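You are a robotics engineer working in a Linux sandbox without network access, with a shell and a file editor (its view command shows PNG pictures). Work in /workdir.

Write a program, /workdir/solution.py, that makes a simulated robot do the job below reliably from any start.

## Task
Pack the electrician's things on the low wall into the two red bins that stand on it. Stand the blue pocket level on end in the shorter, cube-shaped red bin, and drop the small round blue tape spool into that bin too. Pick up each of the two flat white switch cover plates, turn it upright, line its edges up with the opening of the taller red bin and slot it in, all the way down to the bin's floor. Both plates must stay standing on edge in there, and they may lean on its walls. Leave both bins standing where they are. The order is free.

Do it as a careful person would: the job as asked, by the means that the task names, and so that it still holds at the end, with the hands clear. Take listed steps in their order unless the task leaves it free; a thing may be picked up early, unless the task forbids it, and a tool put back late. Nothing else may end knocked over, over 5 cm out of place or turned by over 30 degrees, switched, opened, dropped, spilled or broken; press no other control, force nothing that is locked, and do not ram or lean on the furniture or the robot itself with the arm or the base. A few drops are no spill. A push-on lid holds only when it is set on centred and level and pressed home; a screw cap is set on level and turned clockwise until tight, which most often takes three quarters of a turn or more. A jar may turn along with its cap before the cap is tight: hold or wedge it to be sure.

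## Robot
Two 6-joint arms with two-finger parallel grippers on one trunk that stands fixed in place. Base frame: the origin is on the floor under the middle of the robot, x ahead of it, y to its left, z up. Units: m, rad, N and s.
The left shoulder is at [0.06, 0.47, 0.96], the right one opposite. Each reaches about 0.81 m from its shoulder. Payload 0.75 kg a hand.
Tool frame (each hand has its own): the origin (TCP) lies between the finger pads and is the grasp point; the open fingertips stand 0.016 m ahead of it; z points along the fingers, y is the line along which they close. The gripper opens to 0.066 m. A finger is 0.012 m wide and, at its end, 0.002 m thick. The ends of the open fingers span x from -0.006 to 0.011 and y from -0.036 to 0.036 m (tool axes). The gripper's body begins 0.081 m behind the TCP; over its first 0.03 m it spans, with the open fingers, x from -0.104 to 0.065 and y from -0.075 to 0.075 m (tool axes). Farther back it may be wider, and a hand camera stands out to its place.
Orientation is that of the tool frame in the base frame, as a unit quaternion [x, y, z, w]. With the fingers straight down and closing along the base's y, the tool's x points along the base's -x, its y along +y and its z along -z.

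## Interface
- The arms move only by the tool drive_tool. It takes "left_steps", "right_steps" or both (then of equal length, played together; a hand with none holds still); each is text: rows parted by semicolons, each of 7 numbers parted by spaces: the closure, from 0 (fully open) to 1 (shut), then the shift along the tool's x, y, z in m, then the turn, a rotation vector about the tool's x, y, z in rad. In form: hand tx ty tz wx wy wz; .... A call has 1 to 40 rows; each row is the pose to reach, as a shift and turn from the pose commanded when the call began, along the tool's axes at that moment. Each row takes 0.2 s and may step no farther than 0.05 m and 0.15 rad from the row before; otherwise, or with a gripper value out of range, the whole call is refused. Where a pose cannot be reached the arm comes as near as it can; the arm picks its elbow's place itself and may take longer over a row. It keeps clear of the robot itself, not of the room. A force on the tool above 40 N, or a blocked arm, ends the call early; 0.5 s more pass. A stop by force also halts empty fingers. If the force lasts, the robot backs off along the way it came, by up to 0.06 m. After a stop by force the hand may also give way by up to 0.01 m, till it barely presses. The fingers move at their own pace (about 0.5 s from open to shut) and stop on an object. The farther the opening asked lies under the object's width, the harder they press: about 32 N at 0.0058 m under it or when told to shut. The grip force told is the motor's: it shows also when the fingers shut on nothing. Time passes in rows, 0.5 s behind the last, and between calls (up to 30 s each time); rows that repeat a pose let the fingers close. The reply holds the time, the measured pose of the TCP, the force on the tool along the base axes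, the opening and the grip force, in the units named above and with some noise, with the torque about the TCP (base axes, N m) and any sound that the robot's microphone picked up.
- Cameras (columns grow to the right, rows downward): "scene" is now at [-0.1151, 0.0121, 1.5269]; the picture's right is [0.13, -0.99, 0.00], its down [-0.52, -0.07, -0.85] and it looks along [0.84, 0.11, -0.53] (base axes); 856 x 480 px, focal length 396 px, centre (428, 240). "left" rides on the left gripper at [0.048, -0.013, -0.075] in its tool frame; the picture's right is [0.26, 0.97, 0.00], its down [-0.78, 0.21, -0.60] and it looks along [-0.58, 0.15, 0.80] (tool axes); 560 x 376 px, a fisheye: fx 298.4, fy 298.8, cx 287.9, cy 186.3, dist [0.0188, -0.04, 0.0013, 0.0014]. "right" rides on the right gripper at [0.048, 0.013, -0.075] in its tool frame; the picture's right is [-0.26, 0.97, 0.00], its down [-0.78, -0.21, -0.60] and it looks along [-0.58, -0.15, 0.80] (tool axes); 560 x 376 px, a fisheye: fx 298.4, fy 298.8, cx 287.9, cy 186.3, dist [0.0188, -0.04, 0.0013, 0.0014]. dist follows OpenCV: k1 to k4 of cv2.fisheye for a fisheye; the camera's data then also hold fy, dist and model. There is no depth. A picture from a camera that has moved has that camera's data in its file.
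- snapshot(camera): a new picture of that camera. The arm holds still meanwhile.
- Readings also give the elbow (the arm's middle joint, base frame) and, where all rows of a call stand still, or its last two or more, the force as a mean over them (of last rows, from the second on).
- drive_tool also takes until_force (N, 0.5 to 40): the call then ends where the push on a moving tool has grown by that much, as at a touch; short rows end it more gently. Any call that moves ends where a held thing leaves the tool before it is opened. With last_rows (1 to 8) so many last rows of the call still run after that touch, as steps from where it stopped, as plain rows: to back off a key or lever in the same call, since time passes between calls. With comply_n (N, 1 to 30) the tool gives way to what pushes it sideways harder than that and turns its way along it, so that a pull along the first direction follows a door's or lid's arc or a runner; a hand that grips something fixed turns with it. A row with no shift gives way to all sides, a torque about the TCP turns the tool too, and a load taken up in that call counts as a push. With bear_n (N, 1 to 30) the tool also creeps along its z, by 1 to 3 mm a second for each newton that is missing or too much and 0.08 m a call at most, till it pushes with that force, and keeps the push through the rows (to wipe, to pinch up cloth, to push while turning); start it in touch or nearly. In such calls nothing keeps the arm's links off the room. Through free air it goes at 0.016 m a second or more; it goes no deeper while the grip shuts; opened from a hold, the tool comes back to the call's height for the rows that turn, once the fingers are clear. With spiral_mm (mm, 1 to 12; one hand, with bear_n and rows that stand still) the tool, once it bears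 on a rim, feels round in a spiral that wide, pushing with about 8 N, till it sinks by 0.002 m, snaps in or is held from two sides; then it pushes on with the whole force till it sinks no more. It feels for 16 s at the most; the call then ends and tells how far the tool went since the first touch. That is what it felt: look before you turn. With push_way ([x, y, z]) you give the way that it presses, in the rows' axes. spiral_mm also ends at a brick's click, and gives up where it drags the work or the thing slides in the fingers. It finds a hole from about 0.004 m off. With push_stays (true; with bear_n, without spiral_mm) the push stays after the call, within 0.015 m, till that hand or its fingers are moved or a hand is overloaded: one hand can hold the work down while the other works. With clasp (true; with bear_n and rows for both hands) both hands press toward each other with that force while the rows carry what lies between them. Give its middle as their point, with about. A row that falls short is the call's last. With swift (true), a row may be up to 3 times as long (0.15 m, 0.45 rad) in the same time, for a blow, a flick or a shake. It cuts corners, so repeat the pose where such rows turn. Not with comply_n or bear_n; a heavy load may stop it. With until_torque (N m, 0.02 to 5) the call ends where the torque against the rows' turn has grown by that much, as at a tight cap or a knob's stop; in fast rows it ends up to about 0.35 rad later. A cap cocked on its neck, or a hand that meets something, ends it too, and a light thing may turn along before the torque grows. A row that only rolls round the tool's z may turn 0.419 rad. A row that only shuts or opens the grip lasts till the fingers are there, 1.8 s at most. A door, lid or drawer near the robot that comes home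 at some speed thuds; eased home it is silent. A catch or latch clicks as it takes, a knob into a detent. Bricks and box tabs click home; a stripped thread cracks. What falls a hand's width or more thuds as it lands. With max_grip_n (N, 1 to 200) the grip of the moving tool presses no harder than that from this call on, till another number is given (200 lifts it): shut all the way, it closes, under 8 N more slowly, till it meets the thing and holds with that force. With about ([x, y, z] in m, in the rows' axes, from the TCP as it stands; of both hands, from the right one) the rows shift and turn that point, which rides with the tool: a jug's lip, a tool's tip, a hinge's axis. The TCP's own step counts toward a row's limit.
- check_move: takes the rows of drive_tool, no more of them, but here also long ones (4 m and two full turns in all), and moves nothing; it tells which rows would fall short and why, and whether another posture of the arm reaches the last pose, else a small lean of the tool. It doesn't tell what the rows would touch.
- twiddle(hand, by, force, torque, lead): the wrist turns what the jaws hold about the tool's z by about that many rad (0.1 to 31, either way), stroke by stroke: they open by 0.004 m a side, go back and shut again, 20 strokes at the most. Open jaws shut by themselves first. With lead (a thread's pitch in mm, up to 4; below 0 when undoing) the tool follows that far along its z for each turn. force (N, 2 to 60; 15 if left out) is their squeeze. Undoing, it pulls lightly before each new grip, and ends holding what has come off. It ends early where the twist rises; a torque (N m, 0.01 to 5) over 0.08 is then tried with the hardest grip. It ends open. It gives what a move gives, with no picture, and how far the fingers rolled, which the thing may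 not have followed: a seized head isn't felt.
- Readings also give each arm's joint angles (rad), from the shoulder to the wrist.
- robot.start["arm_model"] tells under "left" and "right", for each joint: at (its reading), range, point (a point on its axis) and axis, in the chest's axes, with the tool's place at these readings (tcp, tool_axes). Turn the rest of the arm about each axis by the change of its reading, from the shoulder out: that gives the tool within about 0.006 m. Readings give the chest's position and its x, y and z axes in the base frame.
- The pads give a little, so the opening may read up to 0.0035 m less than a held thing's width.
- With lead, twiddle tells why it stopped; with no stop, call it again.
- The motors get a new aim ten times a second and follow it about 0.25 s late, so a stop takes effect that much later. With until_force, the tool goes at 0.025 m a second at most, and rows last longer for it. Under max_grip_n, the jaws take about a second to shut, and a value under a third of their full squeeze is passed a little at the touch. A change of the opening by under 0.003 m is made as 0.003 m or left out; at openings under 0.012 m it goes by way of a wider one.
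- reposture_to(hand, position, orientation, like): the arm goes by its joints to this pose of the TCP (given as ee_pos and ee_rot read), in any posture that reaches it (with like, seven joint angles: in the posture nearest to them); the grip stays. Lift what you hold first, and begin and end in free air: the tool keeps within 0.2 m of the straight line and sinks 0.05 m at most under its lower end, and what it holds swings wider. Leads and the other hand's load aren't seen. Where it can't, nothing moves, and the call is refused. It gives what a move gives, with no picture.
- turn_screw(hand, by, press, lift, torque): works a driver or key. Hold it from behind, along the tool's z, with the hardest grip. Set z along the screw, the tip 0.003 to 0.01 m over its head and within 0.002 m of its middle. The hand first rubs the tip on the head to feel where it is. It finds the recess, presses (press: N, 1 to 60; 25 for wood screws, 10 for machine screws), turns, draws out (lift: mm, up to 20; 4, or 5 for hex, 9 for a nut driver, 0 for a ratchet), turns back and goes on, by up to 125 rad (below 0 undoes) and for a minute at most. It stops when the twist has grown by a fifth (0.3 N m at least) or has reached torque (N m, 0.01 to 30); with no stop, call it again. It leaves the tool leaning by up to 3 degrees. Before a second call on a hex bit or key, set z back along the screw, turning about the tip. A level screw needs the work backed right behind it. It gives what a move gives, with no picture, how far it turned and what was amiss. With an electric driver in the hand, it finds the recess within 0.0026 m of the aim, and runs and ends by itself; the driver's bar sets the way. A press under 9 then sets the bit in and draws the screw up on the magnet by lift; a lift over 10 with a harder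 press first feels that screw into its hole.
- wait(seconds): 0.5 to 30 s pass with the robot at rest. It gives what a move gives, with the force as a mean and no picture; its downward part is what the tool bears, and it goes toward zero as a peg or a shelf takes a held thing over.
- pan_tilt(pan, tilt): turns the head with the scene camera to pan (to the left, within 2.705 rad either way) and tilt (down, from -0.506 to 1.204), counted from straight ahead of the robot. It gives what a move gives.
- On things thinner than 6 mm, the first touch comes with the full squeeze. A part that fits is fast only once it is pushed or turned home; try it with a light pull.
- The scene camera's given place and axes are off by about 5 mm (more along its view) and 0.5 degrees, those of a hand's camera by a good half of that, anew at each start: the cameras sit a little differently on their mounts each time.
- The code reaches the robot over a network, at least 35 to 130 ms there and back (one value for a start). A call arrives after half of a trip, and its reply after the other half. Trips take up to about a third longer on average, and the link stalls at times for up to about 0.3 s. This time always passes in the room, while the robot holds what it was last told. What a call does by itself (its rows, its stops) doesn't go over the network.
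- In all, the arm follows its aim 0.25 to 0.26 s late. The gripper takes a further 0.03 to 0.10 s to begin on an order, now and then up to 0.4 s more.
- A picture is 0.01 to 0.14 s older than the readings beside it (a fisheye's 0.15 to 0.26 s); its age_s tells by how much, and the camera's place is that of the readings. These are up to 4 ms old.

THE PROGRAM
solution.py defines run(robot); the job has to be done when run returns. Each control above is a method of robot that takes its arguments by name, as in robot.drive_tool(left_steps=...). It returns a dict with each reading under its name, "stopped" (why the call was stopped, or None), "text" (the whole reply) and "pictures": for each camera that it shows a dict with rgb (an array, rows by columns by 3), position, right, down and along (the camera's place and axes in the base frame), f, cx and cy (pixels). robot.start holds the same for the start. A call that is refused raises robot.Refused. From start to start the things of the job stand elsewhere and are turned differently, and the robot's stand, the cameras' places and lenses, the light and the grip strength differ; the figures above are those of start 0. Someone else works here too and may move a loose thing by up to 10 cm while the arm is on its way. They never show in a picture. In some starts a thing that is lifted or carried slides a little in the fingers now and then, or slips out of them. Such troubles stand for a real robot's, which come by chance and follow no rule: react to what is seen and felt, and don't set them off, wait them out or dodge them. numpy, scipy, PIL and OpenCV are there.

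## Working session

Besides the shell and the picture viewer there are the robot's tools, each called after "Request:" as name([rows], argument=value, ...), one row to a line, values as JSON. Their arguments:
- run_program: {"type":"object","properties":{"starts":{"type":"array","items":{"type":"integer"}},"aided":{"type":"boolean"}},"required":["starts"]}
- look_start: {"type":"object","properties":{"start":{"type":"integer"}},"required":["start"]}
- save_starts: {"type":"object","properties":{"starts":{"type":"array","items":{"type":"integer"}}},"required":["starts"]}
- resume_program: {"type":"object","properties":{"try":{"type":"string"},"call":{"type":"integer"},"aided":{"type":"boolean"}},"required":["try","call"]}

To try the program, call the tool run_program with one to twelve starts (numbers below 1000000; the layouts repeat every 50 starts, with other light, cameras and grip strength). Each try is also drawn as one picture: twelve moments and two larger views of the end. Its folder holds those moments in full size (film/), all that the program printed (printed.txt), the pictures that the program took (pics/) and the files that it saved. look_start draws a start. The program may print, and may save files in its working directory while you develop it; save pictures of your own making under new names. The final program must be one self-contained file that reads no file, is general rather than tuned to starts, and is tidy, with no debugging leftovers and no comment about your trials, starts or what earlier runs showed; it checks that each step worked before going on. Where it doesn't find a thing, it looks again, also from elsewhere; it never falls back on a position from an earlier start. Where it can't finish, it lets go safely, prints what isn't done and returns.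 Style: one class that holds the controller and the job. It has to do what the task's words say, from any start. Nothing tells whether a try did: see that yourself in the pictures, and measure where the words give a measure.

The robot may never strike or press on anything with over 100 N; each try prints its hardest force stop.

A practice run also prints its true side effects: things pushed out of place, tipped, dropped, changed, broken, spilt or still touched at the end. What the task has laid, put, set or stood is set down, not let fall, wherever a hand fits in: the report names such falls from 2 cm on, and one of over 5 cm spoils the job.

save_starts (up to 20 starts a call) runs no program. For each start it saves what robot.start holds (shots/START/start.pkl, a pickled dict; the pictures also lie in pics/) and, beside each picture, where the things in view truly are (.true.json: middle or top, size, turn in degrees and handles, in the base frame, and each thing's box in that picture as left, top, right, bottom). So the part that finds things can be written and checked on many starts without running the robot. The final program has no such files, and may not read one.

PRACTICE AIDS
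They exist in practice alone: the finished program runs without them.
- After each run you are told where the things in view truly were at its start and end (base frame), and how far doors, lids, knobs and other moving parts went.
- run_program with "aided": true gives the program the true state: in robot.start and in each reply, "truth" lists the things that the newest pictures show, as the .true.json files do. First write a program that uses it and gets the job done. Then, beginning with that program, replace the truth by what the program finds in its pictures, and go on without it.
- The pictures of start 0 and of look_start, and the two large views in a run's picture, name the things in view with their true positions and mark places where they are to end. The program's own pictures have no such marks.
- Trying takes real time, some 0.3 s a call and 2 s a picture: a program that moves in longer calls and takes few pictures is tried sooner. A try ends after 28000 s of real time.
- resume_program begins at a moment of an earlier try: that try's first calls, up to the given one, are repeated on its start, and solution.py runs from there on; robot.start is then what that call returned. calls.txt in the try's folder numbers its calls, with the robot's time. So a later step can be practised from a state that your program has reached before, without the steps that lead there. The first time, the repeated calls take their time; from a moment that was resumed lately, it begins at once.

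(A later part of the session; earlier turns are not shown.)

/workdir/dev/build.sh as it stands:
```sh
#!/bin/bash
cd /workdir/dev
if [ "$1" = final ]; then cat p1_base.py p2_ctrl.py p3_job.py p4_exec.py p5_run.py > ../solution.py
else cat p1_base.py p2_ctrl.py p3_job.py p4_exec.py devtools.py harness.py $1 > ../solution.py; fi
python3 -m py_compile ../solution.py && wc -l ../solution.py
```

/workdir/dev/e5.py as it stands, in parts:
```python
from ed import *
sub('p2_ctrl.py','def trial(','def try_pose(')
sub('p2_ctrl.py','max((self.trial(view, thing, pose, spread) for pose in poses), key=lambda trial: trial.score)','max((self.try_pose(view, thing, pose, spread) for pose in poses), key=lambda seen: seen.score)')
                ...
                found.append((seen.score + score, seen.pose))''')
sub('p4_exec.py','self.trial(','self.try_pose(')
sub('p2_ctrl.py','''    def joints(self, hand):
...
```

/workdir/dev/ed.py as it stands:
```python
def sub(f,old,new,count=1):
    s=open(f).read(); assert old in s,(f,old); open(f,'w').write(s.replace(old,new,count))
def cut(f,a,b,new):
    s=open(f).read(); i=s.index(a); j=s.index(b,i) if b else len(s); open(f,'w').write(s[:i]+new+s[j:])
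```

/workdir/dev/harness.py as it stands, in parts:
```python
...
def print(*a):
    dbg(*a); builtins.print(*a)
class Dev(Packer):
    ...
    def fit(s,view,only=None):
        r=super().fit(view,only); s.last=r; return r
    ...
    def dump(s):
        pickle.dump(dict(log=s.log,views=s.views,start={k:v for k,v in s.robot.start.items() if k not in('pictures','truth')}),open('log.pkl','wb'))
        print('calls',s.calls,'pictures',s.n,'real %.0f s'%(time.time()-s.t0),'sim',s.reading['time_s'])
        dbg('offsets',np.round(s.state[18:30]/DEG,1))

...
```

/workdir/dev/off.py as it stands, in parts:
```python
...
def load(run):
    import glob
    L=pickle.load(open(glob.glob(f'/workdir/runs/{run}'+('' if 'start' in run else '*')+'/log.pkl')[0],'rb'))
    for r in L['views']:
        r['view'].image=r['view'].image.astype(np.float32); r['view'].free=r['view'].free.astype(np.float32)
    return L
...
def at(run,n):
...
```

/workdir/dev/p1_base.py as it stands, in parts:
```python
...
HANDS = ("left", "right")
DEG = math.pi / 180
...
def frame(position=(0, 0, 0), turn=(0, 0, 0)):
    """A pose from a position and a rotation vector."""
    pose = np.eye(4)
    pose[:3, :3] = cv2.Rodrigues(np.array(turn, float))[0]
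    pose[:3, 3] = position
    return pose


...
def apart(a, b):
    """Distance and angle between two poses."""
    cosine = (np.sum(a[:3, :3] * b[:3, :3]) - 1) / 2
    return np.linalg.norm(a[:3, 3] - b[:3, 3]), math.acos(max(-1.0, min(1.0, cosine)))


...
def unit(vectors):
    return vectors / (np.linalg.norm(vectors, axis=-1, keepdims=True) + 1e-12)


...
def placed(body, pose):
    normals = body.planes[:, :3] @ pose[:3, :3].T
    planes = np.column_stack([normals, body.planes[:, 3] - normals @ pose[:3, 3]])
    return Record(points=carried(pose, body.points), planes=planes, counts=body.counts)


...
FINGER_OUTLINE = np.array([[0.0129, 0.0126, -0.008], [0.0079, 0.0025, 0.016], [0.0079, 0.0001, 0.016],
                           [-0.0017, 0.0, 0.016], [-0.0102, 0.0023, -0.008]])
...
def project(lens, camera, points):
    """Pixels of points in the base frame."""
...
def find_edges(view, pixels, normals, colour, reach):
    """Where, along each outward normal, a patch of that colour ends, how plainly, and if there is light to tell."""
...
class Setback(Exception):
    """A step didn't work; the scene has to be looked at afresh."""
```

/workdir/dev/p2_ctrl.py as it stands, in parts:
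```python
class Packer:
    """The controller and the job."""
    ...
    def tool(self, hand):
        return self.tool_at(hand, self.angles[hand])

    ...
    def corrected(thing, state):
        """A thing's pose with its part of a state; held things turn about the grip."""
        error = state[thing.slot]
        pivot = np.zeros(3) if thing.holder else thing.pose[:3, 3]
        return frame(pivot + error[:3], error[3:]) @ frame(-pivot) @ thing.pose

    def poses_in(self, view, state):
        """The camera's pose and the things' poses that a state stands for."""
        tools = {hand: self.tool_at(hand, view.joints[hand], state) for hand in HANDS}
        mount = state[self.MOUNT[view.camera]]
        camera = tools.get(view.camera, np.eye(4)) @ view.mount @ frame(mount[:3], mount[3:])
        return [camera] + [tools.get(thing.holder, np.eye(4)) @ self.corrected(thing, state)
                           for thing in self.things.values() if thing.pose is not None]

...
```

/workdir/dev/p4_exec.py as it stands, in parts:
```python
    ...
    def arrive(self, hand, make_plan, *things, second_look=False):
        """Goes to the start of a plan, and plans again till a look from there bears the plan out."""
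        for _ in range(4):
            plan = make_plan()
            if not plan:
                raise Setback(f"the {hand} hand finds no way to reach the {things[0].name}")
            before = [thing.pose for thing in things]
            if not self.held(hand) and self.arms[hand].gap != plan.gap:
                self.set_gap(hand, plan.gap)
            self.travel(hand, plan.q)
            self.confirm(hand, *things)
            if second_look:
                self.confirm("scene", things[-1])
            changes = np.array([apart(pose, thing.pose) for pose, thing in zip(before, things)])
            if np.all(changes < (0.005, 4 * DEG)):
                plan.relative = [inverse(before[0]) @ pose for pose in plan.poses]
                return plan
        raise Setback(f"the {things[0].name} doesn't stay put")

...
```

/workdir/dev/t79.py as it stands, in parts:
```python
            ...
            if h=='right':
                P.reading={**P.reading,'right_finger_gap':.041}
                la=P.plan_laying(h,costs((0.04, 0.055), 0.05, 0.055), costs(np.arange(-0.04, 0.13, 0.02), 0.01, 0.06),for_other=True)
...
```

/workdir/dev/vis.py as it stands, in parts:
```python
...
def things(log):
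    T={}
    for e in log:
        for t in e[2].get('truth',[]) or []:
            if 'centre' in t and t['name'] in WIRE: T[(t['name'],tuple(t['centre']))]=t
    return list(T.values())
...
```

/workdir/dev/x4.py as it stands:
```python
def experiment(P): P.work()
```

View /tmp/a.png

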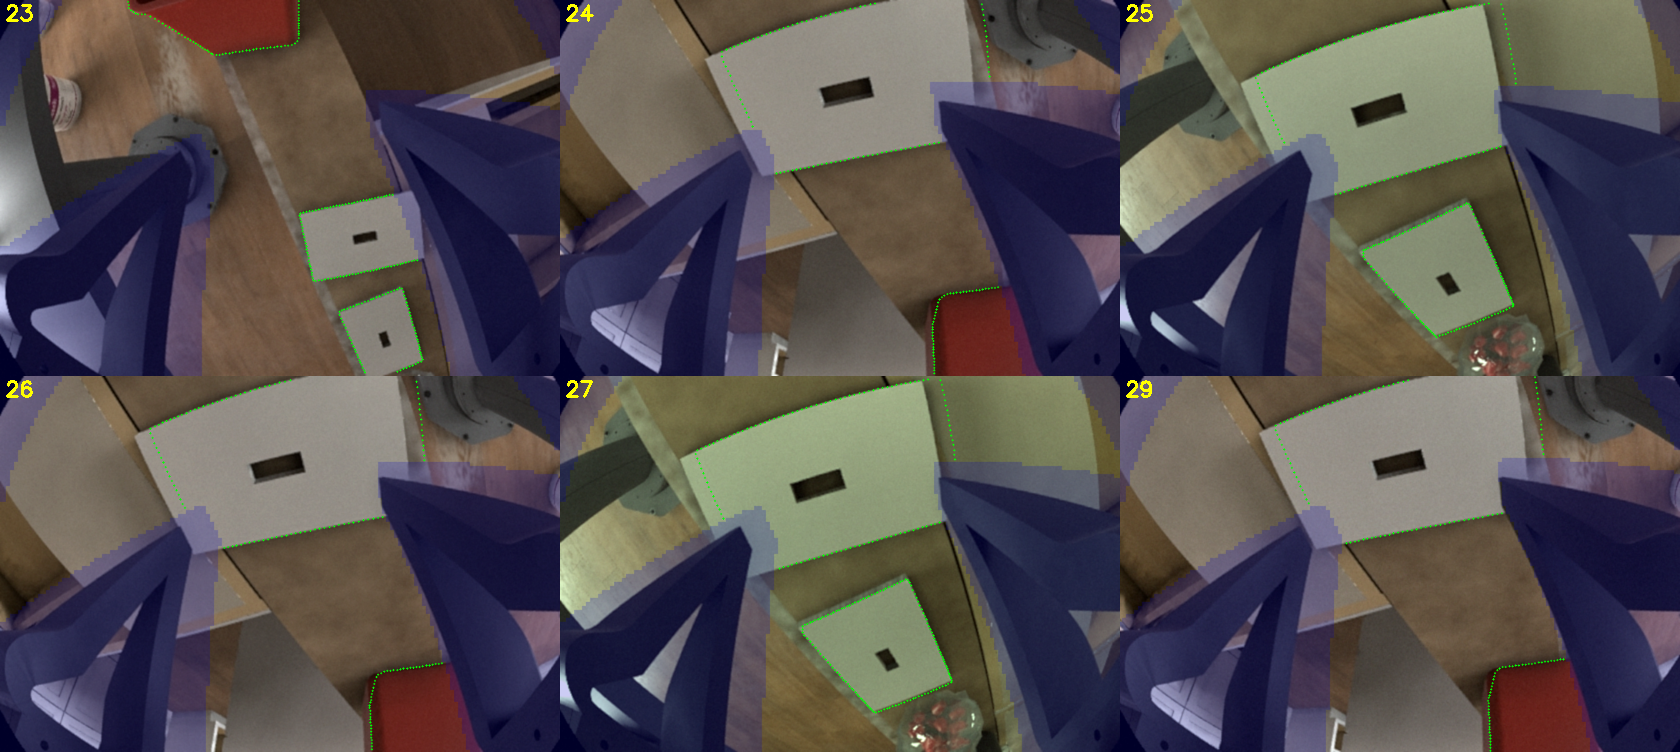

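```bash
cd /workdir/dev; cat > t85.py <<'E'
exec(open('/workdir/dev/off.py').read())
import glob
out={}
for f in sorted(glob.glob('/workdir/runs/0[2-9]*/log.pkl')):
    run=f.split('/')[-2]
    if int(run[:3])<25: continue
    L=pickle.load(open(f,'rb'))
    if len(L['views'])<4 or L['views'][0]['view'].camera!='left' or L['views'][1]['view'].camera!='right': continue
    for k,h in enumerate(HANDS):
        r=L['views'][k]; v=r['view']; sl=Packer.MOUNT[h]
        out[run.split('start')[1],h]=dict(run=run,image=np.clip(v.image,0,255).astype(np.uint8),lens=v.lens,mount=v.mount,gap=r['reading'][h+'_finger_gap'],got=L['views'][2]['state'][sl].copy(),final=L['views'][-1]['state'][sl].copy())
pickle.dump(out,open('/tmp/fingers.pkl','wb')); print(len(out))
for k,d in out.items():
    if not d['got'].any(): print(k,d['run'],'rejected; final',(d['final'][:3]*1e3).round(1),(d['final'][3:]/DEG).round(2))
G=np.array([d['got'] for d in out.values() if d['got'].any()]); print('sd',G.std(0)[:3]*1e3,G.std(0)[3:]/DEG,'max',np.abs(G).max(0)[:3]*1e3,np.abs(G).max(0)[3:]/DEG)
E
python3 t85.py; python3 - <<'E'
import pickle,cv2,numpy as np
from types import SimpleNamespace as Record
D=pickle.load(open('/tmp/fingers.pkl','rb')); ims=[cv2.putText(d['image'][...,::-1].copy(),str(k),(5,20),0,.7,(0,255,255),2) for k,d in D.items() if not d['got'].any()][:6]
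while len(ims)%3: ims.append(ims[0]*0)
cv2.imwrite('/tmp/a.png',np.vstack([np.hstack(ims[i:i+3]) for i in range(0,len(ims),3)]))
E
```

```text
198
('17', 'right') 025_start17 rejected; final [ 3.3 -3.3  4. ] [ 0.03 -0.2  -0.16]
('29', 'left') 026_start29 rejected; final [-2.1 -0.2 -6.8] [ 0.28 -0.17 -0.18]
('101', 'right') 041_start101 rejected; final [-0.  0. -0.] [0. 0. 0.]
('105', 'right') 027_start105 rejected; final [ 0.4 -3.4 10.5] [ 0.09 -0.24  0.02]
('115', 'left') 033_start115 rejected; final [-3.6 -0.1  8. ] [-0.02 -0.07  0.02]
('116', 'right') 033_start116 rejected; final [ 3.5 -2.2 -3.4] [ 0.17 -0.    0.06]
('126', 'left') 033_start126 rejected; final [ 2.4  4.  -5.3] [-0.03 -0.2  -0.1 ]
('128', 'left') 033_start128 rejected; final [-1.4  3.   3.1] [ 0.02 -0.47 -0.4 ]
('152', 'right') 035_start152 rejected; final [ 1.9  0.  -6.2] [ 0.14  0.07 -0.16]
('154', 'left') 035_start154 rejected; final [-1.4  4.1  2. ] [ 0.01 -0.01  0.1 ]
('157', 'right') 035_start157 rejected; final [ 2.6 -1.7  5.4] [-0.18  0.05 -0.14]
('158', 'left') 035_start158 rejected; final [-2.  -1.9  9.1] [-0.21  0.02 -0.  ]
('168', 'left') 036_start168 rejected; final [ 1.5  2.1 -5.1] [-0.05  0.27  0.22]
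('213', 'left') 037_start213 rejected; final [-1.7 -0.8 -4.1] [ 0.03 -0.27 -0.1 ]
('137', 'right') 042_start137 rejected; final [0. 0. 0.] [0. 0. 0.]
('87', 'left') 043_start87 rejected; final [-1.   1.8  5. ] [-0.1  -0.    0.05]
('80', 'left') 043_start80 rejected; final [-0.5 -1.3  3.7] [ 0.32 -0.29 -0.06]
('80', 'right') 043_start80 rejected; final [-2.  -0.6  5.3] [-0.09 -0.03 -0.02]
('83', 'right') 043_start83 rejected; final [ 1.7  4.3 -2.4] [-0.21 -0.13 -0.2 ]
('86', 'right') 043_start86 rejected; final [ 1.6 -2.  -9.7] [ 0.17 -0.06 -0.11]
('89', 'right') 043_start89 rejected; final [ 0.5 -2.5  4.7] [-0.32 -0.18 -0.08]
('251', 'left') 044_start251 rejected; final [-4.5  2.   3.6] [ 0.22 -0.3  -0.18]
('252', 'left') 044_start252 rejected; final [-1.7  0.7 -6.2] [ 0.06 -0.2  -0.15]
('254', 'left') 044_start254 rejected; final [-3.2  1.3  4.8] [-0.06 -0.03  0.13]
('48', 'right') 046_start48 rejected; final [-0.3 -2.1  5.5] [-0.27  0.02  0.09]
sd [1.41 1.52 2.91] [0.08 0.09 0.14] max [3.44 3.91 7.14] [0.18 0.22 0.33]
```

View /tmp/a.png

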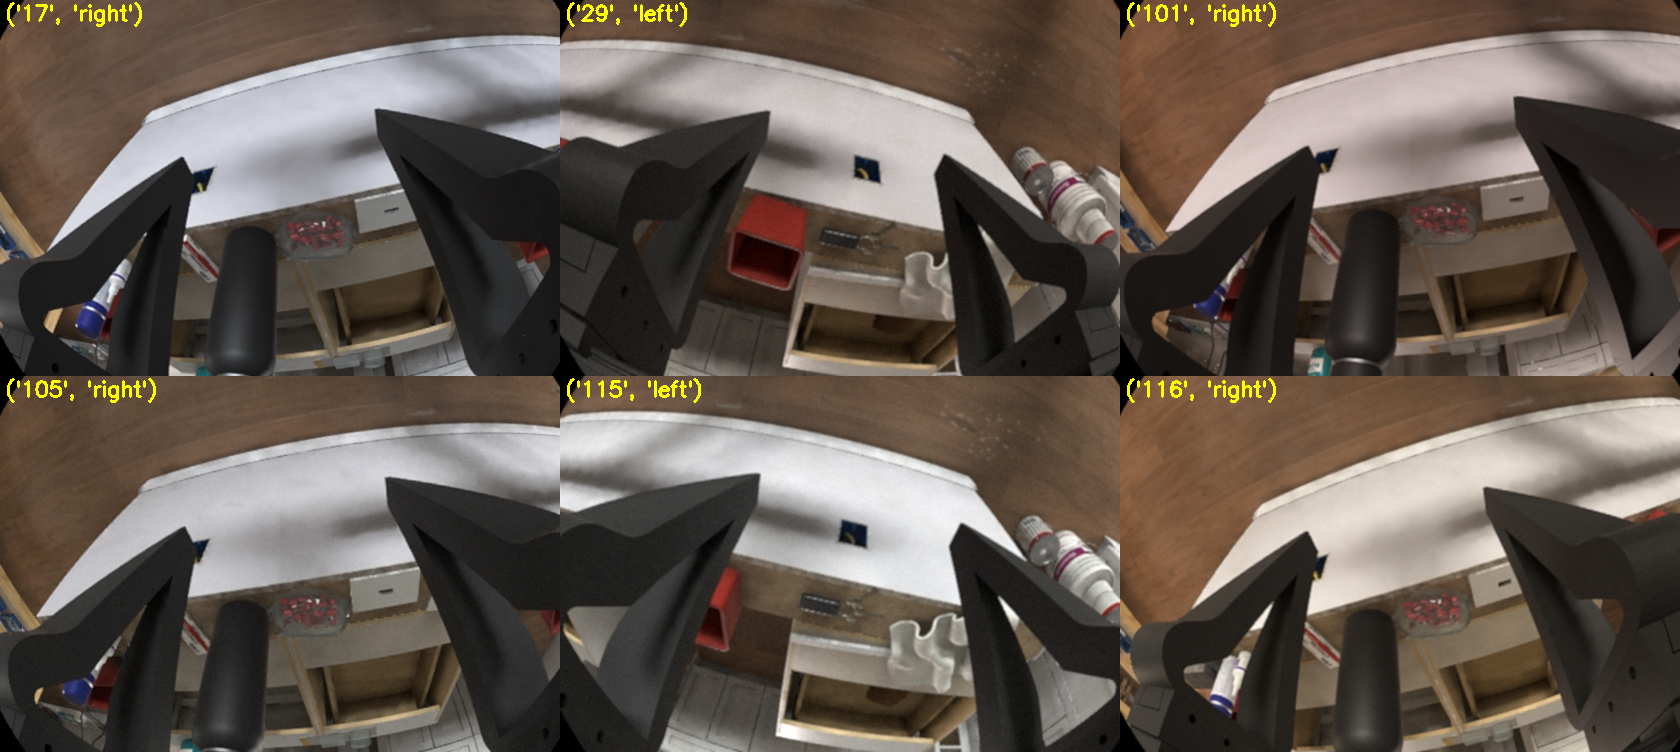

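```bash
cd /workdir/dev; cat > t86.py <<'E'
exec(open('/workdir/dev/off.py').read())
D=pickle.load(open('/tmp/fingers.pkl','rb'))
prior=np.diag(1/np.square([0.002,0.002,0.004]+[0.35*DEG]*3))
def fitf(d,starts,reaches):
    view=Record(image=d['image'].astype(np.float32),free=np.ones(d['image'].shape[:2],np.float32),lens=d['lens'],mount=d['mount'])
    points, ways = [], []
    for side, k in itertools.product((-1, 1), (0, 2, 3)):
        a, b = (FINGER_OUTLINE[k:k + 2] + Y * d['gap'] / 2) * [1, side, 1]
        points += list(np.linspace(a, b, 12)[1:-1]); ways += [side * unit(a - b)] * 10
    points, ways = np.array(points), np.array(ways)
    def pixels_at(error, shift=0.0): return project(view.lens, view.mount @ frame(error[:3], error[3:]), points + shift * ways)
    res=[]
    for s in starts:
        error=np.r_[s,0,0,0].astype(float)
        for reach in reaches:
            pixels = pixels_at(error)
            normals = unit(pixels_at(error, 1e-4) - pixels)[:, ::-1] * [1, -1]
            miss, plain, _ = find_edges(view, pixels, normals, "dark", reach)
            shifts = np.array([pixels_at(error + 1e-6 * way) - pixels for way in np.eye(6)])
            slope = np.sum(shifts * normals, -1).T * 1e6
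            miss += slope @ error
            for scale in (reach, reach / 3, reach / 5):
                trust = 0.2 * (plain > 0.2) / scale ** 2 / (1 + ((miss - slope @ error) / scale) ** 2) ** 2
                information = prior + slope.T @ (slope * trust[:, None])
                error = np.linalg.solve(information, slope.T @ (trust * miss))
        ok=(plain > 0.2) & (np.abs(miss - slope @ error) < 1)
        res.append((ok.mean(),error,pixels_at(error),ok))
    return max(res,key=lambda r:r[0])
if __name__=='__main__':
  import time
  for name,starts,reaches in (('27',list(itertools.product((-.004,0,.004),(-.004,0,.004),(-.007,0,.007))),(12,8,5,3)),):
    t=time.time(); R={k:fitf(d,starts,reaches) for k,d in D.items()}
    print(name,'%.2fs each'%((time.time()-t)/len(D)),np.percentile([r[0] for r in R.values()],[0,2,5,10,25,50,100]).round(2))
    for k,r in R.items():
        d=D[k]
        if not d['got'].any() or np.abs(d['got']-r[1])[:3].max()>.001: print(k,'%.2f'%r[0],(r[1][:3]*1e3).round(1),(r[1][3:]/DEG).round(2),'was',(d['got'][:3]*1e3).round(1),'final',(d['final'][:3]*1e3).round(1))
E
python3 t86.py
```

```text
27 0.11s each [0.17 0.49 0.65 0.87 0.95 0.98 1.  ]
('17', 'right') 0.70 [ 0.5 -1.7 -0.9] [ 0.06  0.08 -0.29] was [0. 0. 0.] final [ 3.3 -3.3  4. ]
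('29', 'left') 0.98 [-2.  -1.2 -6.5] [ 0.07 -0.13 -0.04] was [0. 0. 0.] final [-2.1 -0.2 -6.8]
('101', 'right') 0.35 [0.3 0.6 1.6] [-0.04  0.02  0.03] was [0. 0. 0.] final [-0.  0. -0.]
('105', 'right') 0.57 [-0.3 -0.   3. ] [-0.03  0.   -0.18] was [0. 0. 0.] final [ 0.4 -3.4 10.5]
('115', 'left') 0.50 [-0.8  0.8  0.8] [-0.06 -0.02 -0.  ] was [0. 0. 0.] final [-3.6 -0.1  8. ]
('116', 'right') 0.55 [ 1.6 -2.8 -0.4] [0.15 0.09 0.04] was [0. 0. 0.] final [ 3.5 -2.2 -3.4]
('126', 'left') 0.67 [-0.3  1.9 -0.5] [-0.04  0.01 -0.29] was [0. 0. 0.] final [ 2.4  4.  -5.3]
('128', 'left') 1.00 [-2.8  2.7  5.1] [-0.1  -0.14 -0.27] was [0. 0. 0.] final [-1.4  3.   3.1]
('152', 'right') 0.97 [ 2.5 -0.2 -6.3] [-0.01  0.14 -0.07] was [0. 0. 0.] final [ 1.9  0.  -6.2]
('154', 'left') 1.00 [-1.8  3.9  2.3] [-0.16 -0.07 -0.05] was [0. 0. 0.] final [-1.4  4.1  2. ]
('157', 'right') 0.65 [ 1.6 -0.2  1.8] [-0.04  0.11 -0.24] was [0. 0. 0.] final [ 2.6 -1.7  5.4]
('158', 'left') 0.65 [-0.8  0.2  3. ] [-0.07 -0.05  0.2 ] was [0. 0. 0.] final [-2.  -1.9  9.1]
('168', 'left') 0.67 [ 0.8  1.1 -2. ] [ 0.    0.07 -0.24] was [0. 0. 0.] final [ 1.5  2.1 -5.1]
('213', 'left') 1.00 [-2.1 -0.5 -4.8] [ 0.05 -0.13 -0.1 ] was [0. 0. 0.] final [-1.7 -0.8 -4.1]
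('137', 'right') 0.17 [ 1.7 -0.4 -1. ] [ 0.02  0.1  -0.01] was [0. 0. 0.] final [0. 0. 0.]
('87', 'left') 0.98 [-1.4  2.4  5.5] [-0.14 -0.07  0.07] was [0. 0. 0.] final [-1.   1.8  5. ]
('80', 'left') 0.65 [-0.3 -0.4  0.6] [ 0.05 -0.02  0.04] was [0. 0. 0.] final [-0.5 -1.3  3.7]
('80', 'right') 0.67 [-1.6 -0.6  3.4] [ 0.05 -0.13  0.24] was [0. 0. 0.] final [-2.  -0.6  5.3]
('83', 'right') 0.67 [ 0.9  3.8 -1.2] [-0.2   0.03  0.03] was [0. 0. 0.] final [ 1.7  4.3 -2.4]
('86', 'right') 0.35 [-0.9 -2.6 -0.9] [ 0.14 -0.04  0.08] was [0. 0. 0.] final [ 1.6 -2.  -9.7]
('89', 'right') 0.70 [-0.2 -0.8  2. ] [ 0.    0.03 -0.23] was [0. 0. 0.] final [ 0.5 -2.5  4.7]
('251', 'left') 0.37 [-3.7 -0.   1.9] [ 0.02 -0.23 -0.07] was [0. 0. 0.] final [-4.5  2.   3.6]
('252', 'left') 0.98 [-2.  -0.6 -5.8] [-0.01 -0.14  0.11] was [0. 0. 0.] final [-1.7  0.7 -6.2]
('254', 'left') 0.95 [-3.2  1.4  6. ] [-0.07 -0.15 -0.2 ] was [0. 0. 0.] final [-3.2  1.3  4.8]
('48', 'right') 0.50 [ 0.6 -0.4  1. ] [-0.01  0.02 -0.1 ] was [0. 0. 0.] final [-0.3 -2.1  5.5]
```

```bash
cd /workdir/dev; sed -i 's|trust = 0.2 \* (plain > 0.2) / scale \*\* 2 /|trust = 0.5 * (plain > 0.2) /|' t86.py; python3 - <<'E'
src=open('/workdir/dev/t86.py').read().split("if __name__")[0]; exec(src)
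import time
for name,starts,reaches in (('1',[(0,0,0)],(25,20,12,8,5,3)),('3z',[(0,0,z) for z in (0,-.007,.007)],(25,20,12,8,5,3)),('27',list(itertools.product((-.004,0,.004),(-.004,0,.004),(-.007,0,.007))),(12,8,5,3))):
    t=time.time(); R={k:fitf(d,starts,reaches) for k,d in D.items()}
    print(name,'%.2fs each'%((time.time()-t)/len(D)),np.percentile([r[0] for r in R.values()],[0,1,2,5,10,25,50,100]).round(2))
for k,r in R.items():
    d=D[k]
    if r[0]<.9 or k[0]=='48' or d['got'].any() and np.abs(d['got']-r[1])[:3].max()>.001: print(k,'%.2f'%r[0],(r[1][:3]*1e3).round(1),(r[1][3:]/DEG).round(2),'was',(d['got'][:3]*1e3).round(1),'final',(d['final'][:3]*1e3).round(1))
G=np.array([r[1] for r in R.values()]); print('sd',G.std(0)[:3]*1e3,G.std(0)[3:]/DEG,'max',np.abs(G).max(0)[:3]*1e3)
E
```

```text
1 0.01s each [0.88 0.9  0.9  0.92 0.93 0.95 0.98 1.  ]
3z 0.02s each [0.88 0.9  0.9  0.92 0.93 0.95 0.98 1.  ]
27 0.10s each [0.88 0.9  0.9  0.92 0.93 0.95 0.98 1.  ]
('155', 'right') 0.92 [ 1.6 -2.5  2. ] [0.08 0.11 0.  ] was [ 1.3 -2.2  1. ] final [ 2.  -2.9  2. ]
('1', 'right') 0.88 [-2.4  0.9 -4.9] [-0.02 -0.16  0.26] was [-2.3  0.8 -4.7] final [-2.3  0.8 -4.7]
('85', 'right') 0.95 [-0.7 -1.6  7.1] [ 0.07 -0.04  0.21] was [-1.6 -0.4  3.7] final [-1.4 -1.4  5.3]
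('48', 'left') 1.00 [-0.1  0.2  1.7] [-0.04 -0.02  0.15] was [-0.1  0.2  1.7] final [-0.2  0.7  1.6]
('48', 'right') 0.97 [ 2.1 -2.   6.5] [ 0.06  0.15 -0.06] was [0. 0. 0.] final [-0.3 -2.1  5.5]
sd [1.55 1.7  3.5 ] [0.09 0.09 0.15] max [ 4.55  6.28 10.08]
```

```bash
cd /workdir/dev; python3 - <<'E'
from ed import *
sub('p2_ctrl.py','trust = 0.2 * (plain > 0.2) / scale ** 2 / (1 + ((miss - slope @ error) / scale) ** 2) ** 2','trust = 0.5 * (plain > 0.2) / (1 + ((miss - slope @ error) / scale) ** 2) ** 2')
sub('p4_exec.py','''        raise Setback(f"the {things[0].name} doesn't stay put")''','''        if not things[0].holder:
            things[0].missed = hand
        raise Setback(f"the {things[0].name} doesn't stay put")''')
import cv2,glob,numpy as np
T=[]
for n in (329,333,342,344,347,513):
    f=glob.glob(f'/workdir/runs/045_start48/pics/{n:03d}_*.png')[0]; im=cv2.imread(f)
    if 'scene' in f: im=im[100:288,520:800]
    im=cv2.resize(im,(560,376),interpolation=cv2.INTER_CUBIC); im=(255*(im/255.)**0.7).astype(np.uint8)
    T.append(cv2.putText(im,str(n),(5,20),0,.7,(0,255,255),2))
cv2.imwrite('/tmp/a.png',np.vstack([np.hstack(T[:3]),np.hstack(T[3:])]))
E
sed -n '300,322p' ../runs/045_start48/calls.txt | cut -c1-170
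```

```text
300 391.8 s reposture_to
301 393.5 s reposture_to
302 395.0 s reposture_to
303 396.1 s wait
304 396.2 s snapshot
305 397.4 s wait
306 397.5 s snapshot
307 400.0 s drive_tool
308 401.1 s wait
309 401.2 s snapshot
310 403.1 s wait
311 404.7 s drive_tool
312 406.5 s drive_tool
313 408.8 s reposture_to
314 410.6 s reposture_to
315 412.4 s reposture_to
316 414.1 s reposture_to
317 415.9 s reposture_to
318 417.0 s pan_tilt
319 418.1 s wait
320 418.2 s snapshot
321 420.3 s pan_tilt
322 421.4 s wait
```

View /tmp/a.png

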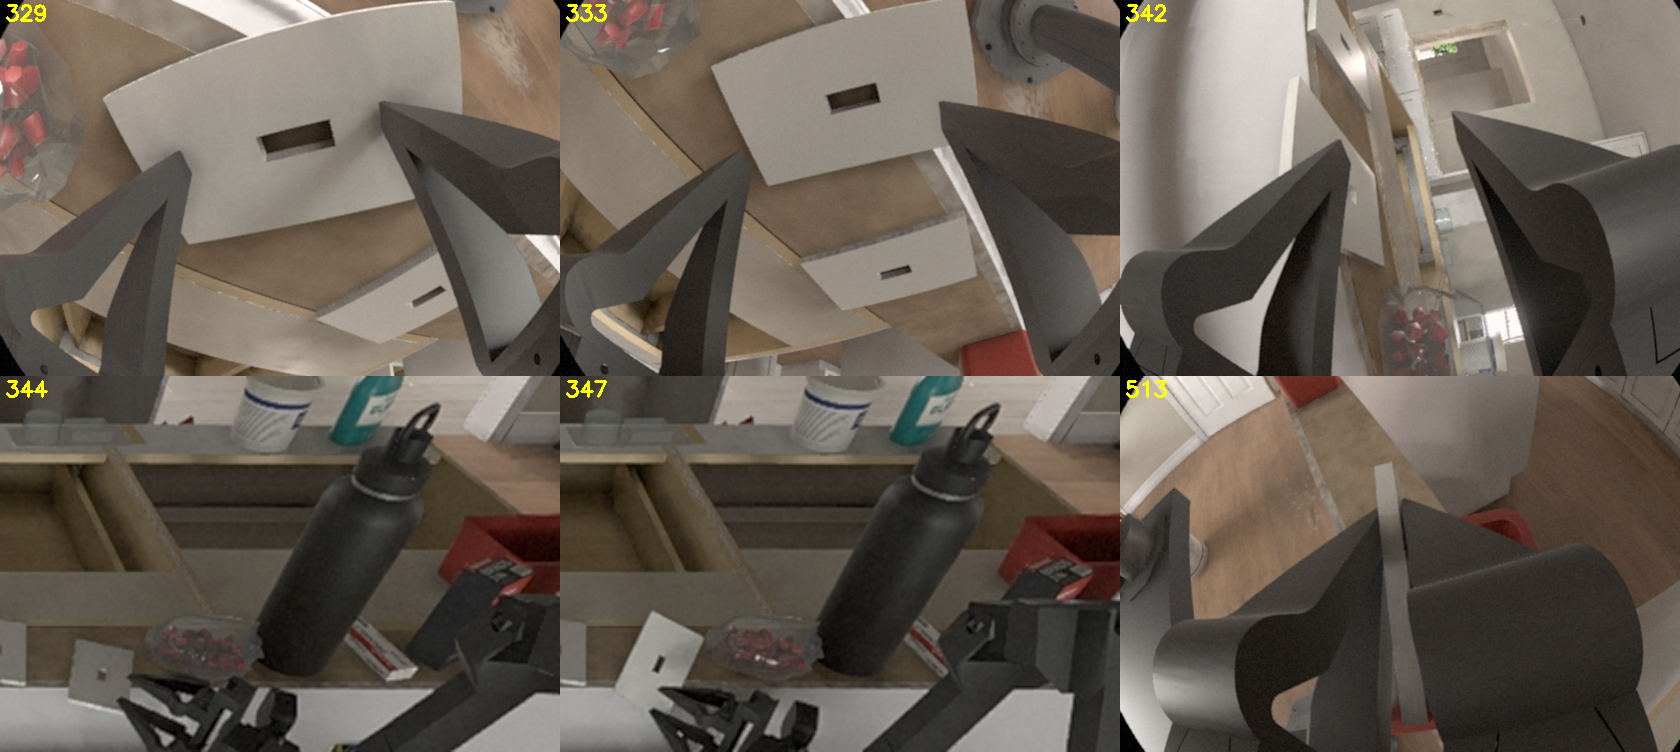

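```bash
cd /workdir/dev; cat > t87.py <<'E'
exec(open('/workdir/dev/off.py').read())
import glob
ims=[]
for run in sys.argv[1:]:
    L=load(run)
    for r in L['views']:
        v=r['view']
        if v.camera!='right' or abs(r['reading']['right_finger_gap']-.036)>.002: continue
        P,v=at(L,r['n']); res=P.fit(v); cam=P.poses_in(v,res.state)[0]
        pl=min([p for p in P.plates if p.pose is not None and not p.packed],key=lambda p:apart(p.pose,P.tool('right'))[0])
        im=(255*(np.clip(v.image,0,255)/255)**.7).astype(np.uint8)[...,::-1].copy()
        for u in project(v.lens,cam,placed(pl.model.body,P.corrected(pl,res.state)).points): cv2.circle(im,tuple(int(round(a)) for a in u),1,(0,255,0),-1)
        im=im[20:300,100:380].copy(); cv2.putText(im,run[:3]+run[9:]+' v%d'%r['n'],(3,14),0,.5,(0,0,255),1); ims.append(im)
while len(ims)%5: ims.append(ims[0]*0)
cv2.imwrite('/tmp/a.png',np.vstack([np.hstack(ims[i:i+5]) for i in range(0,len(ims),5)]))
E
python3 t87.py 046_start48 046_start98 043_start86 043_start83 044_start253
```

```text
(no output)
```

View /tmp/a.png

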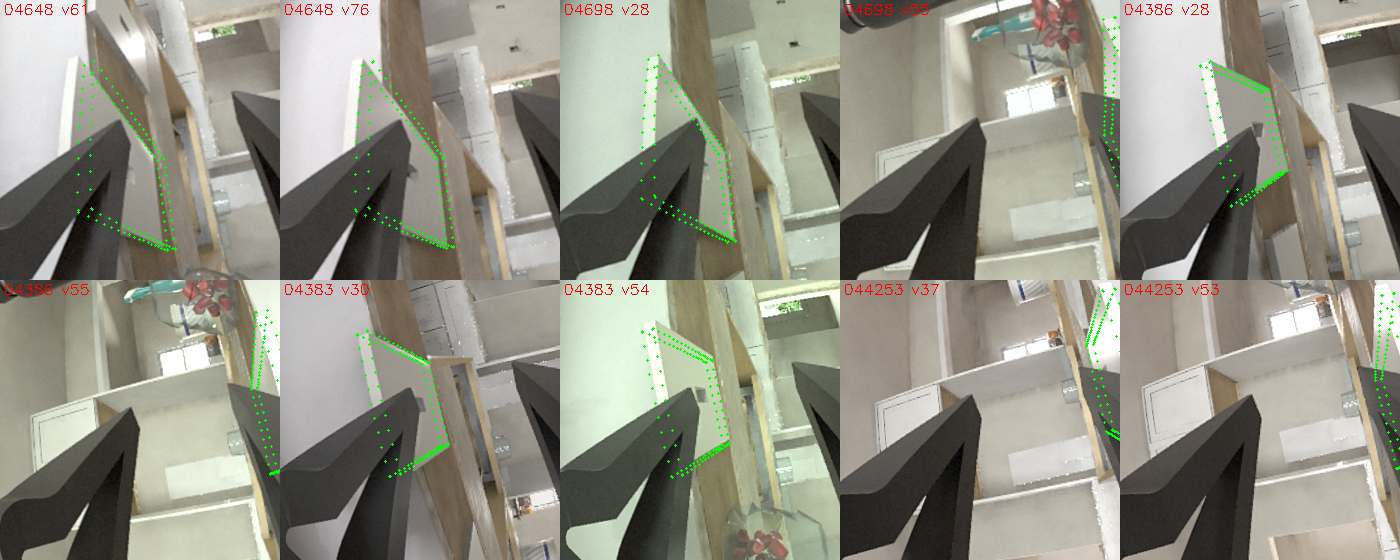

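```bash
cd /workdir/dev; ./build.sh x4.py
```

```text
2170 ../solution.py
```

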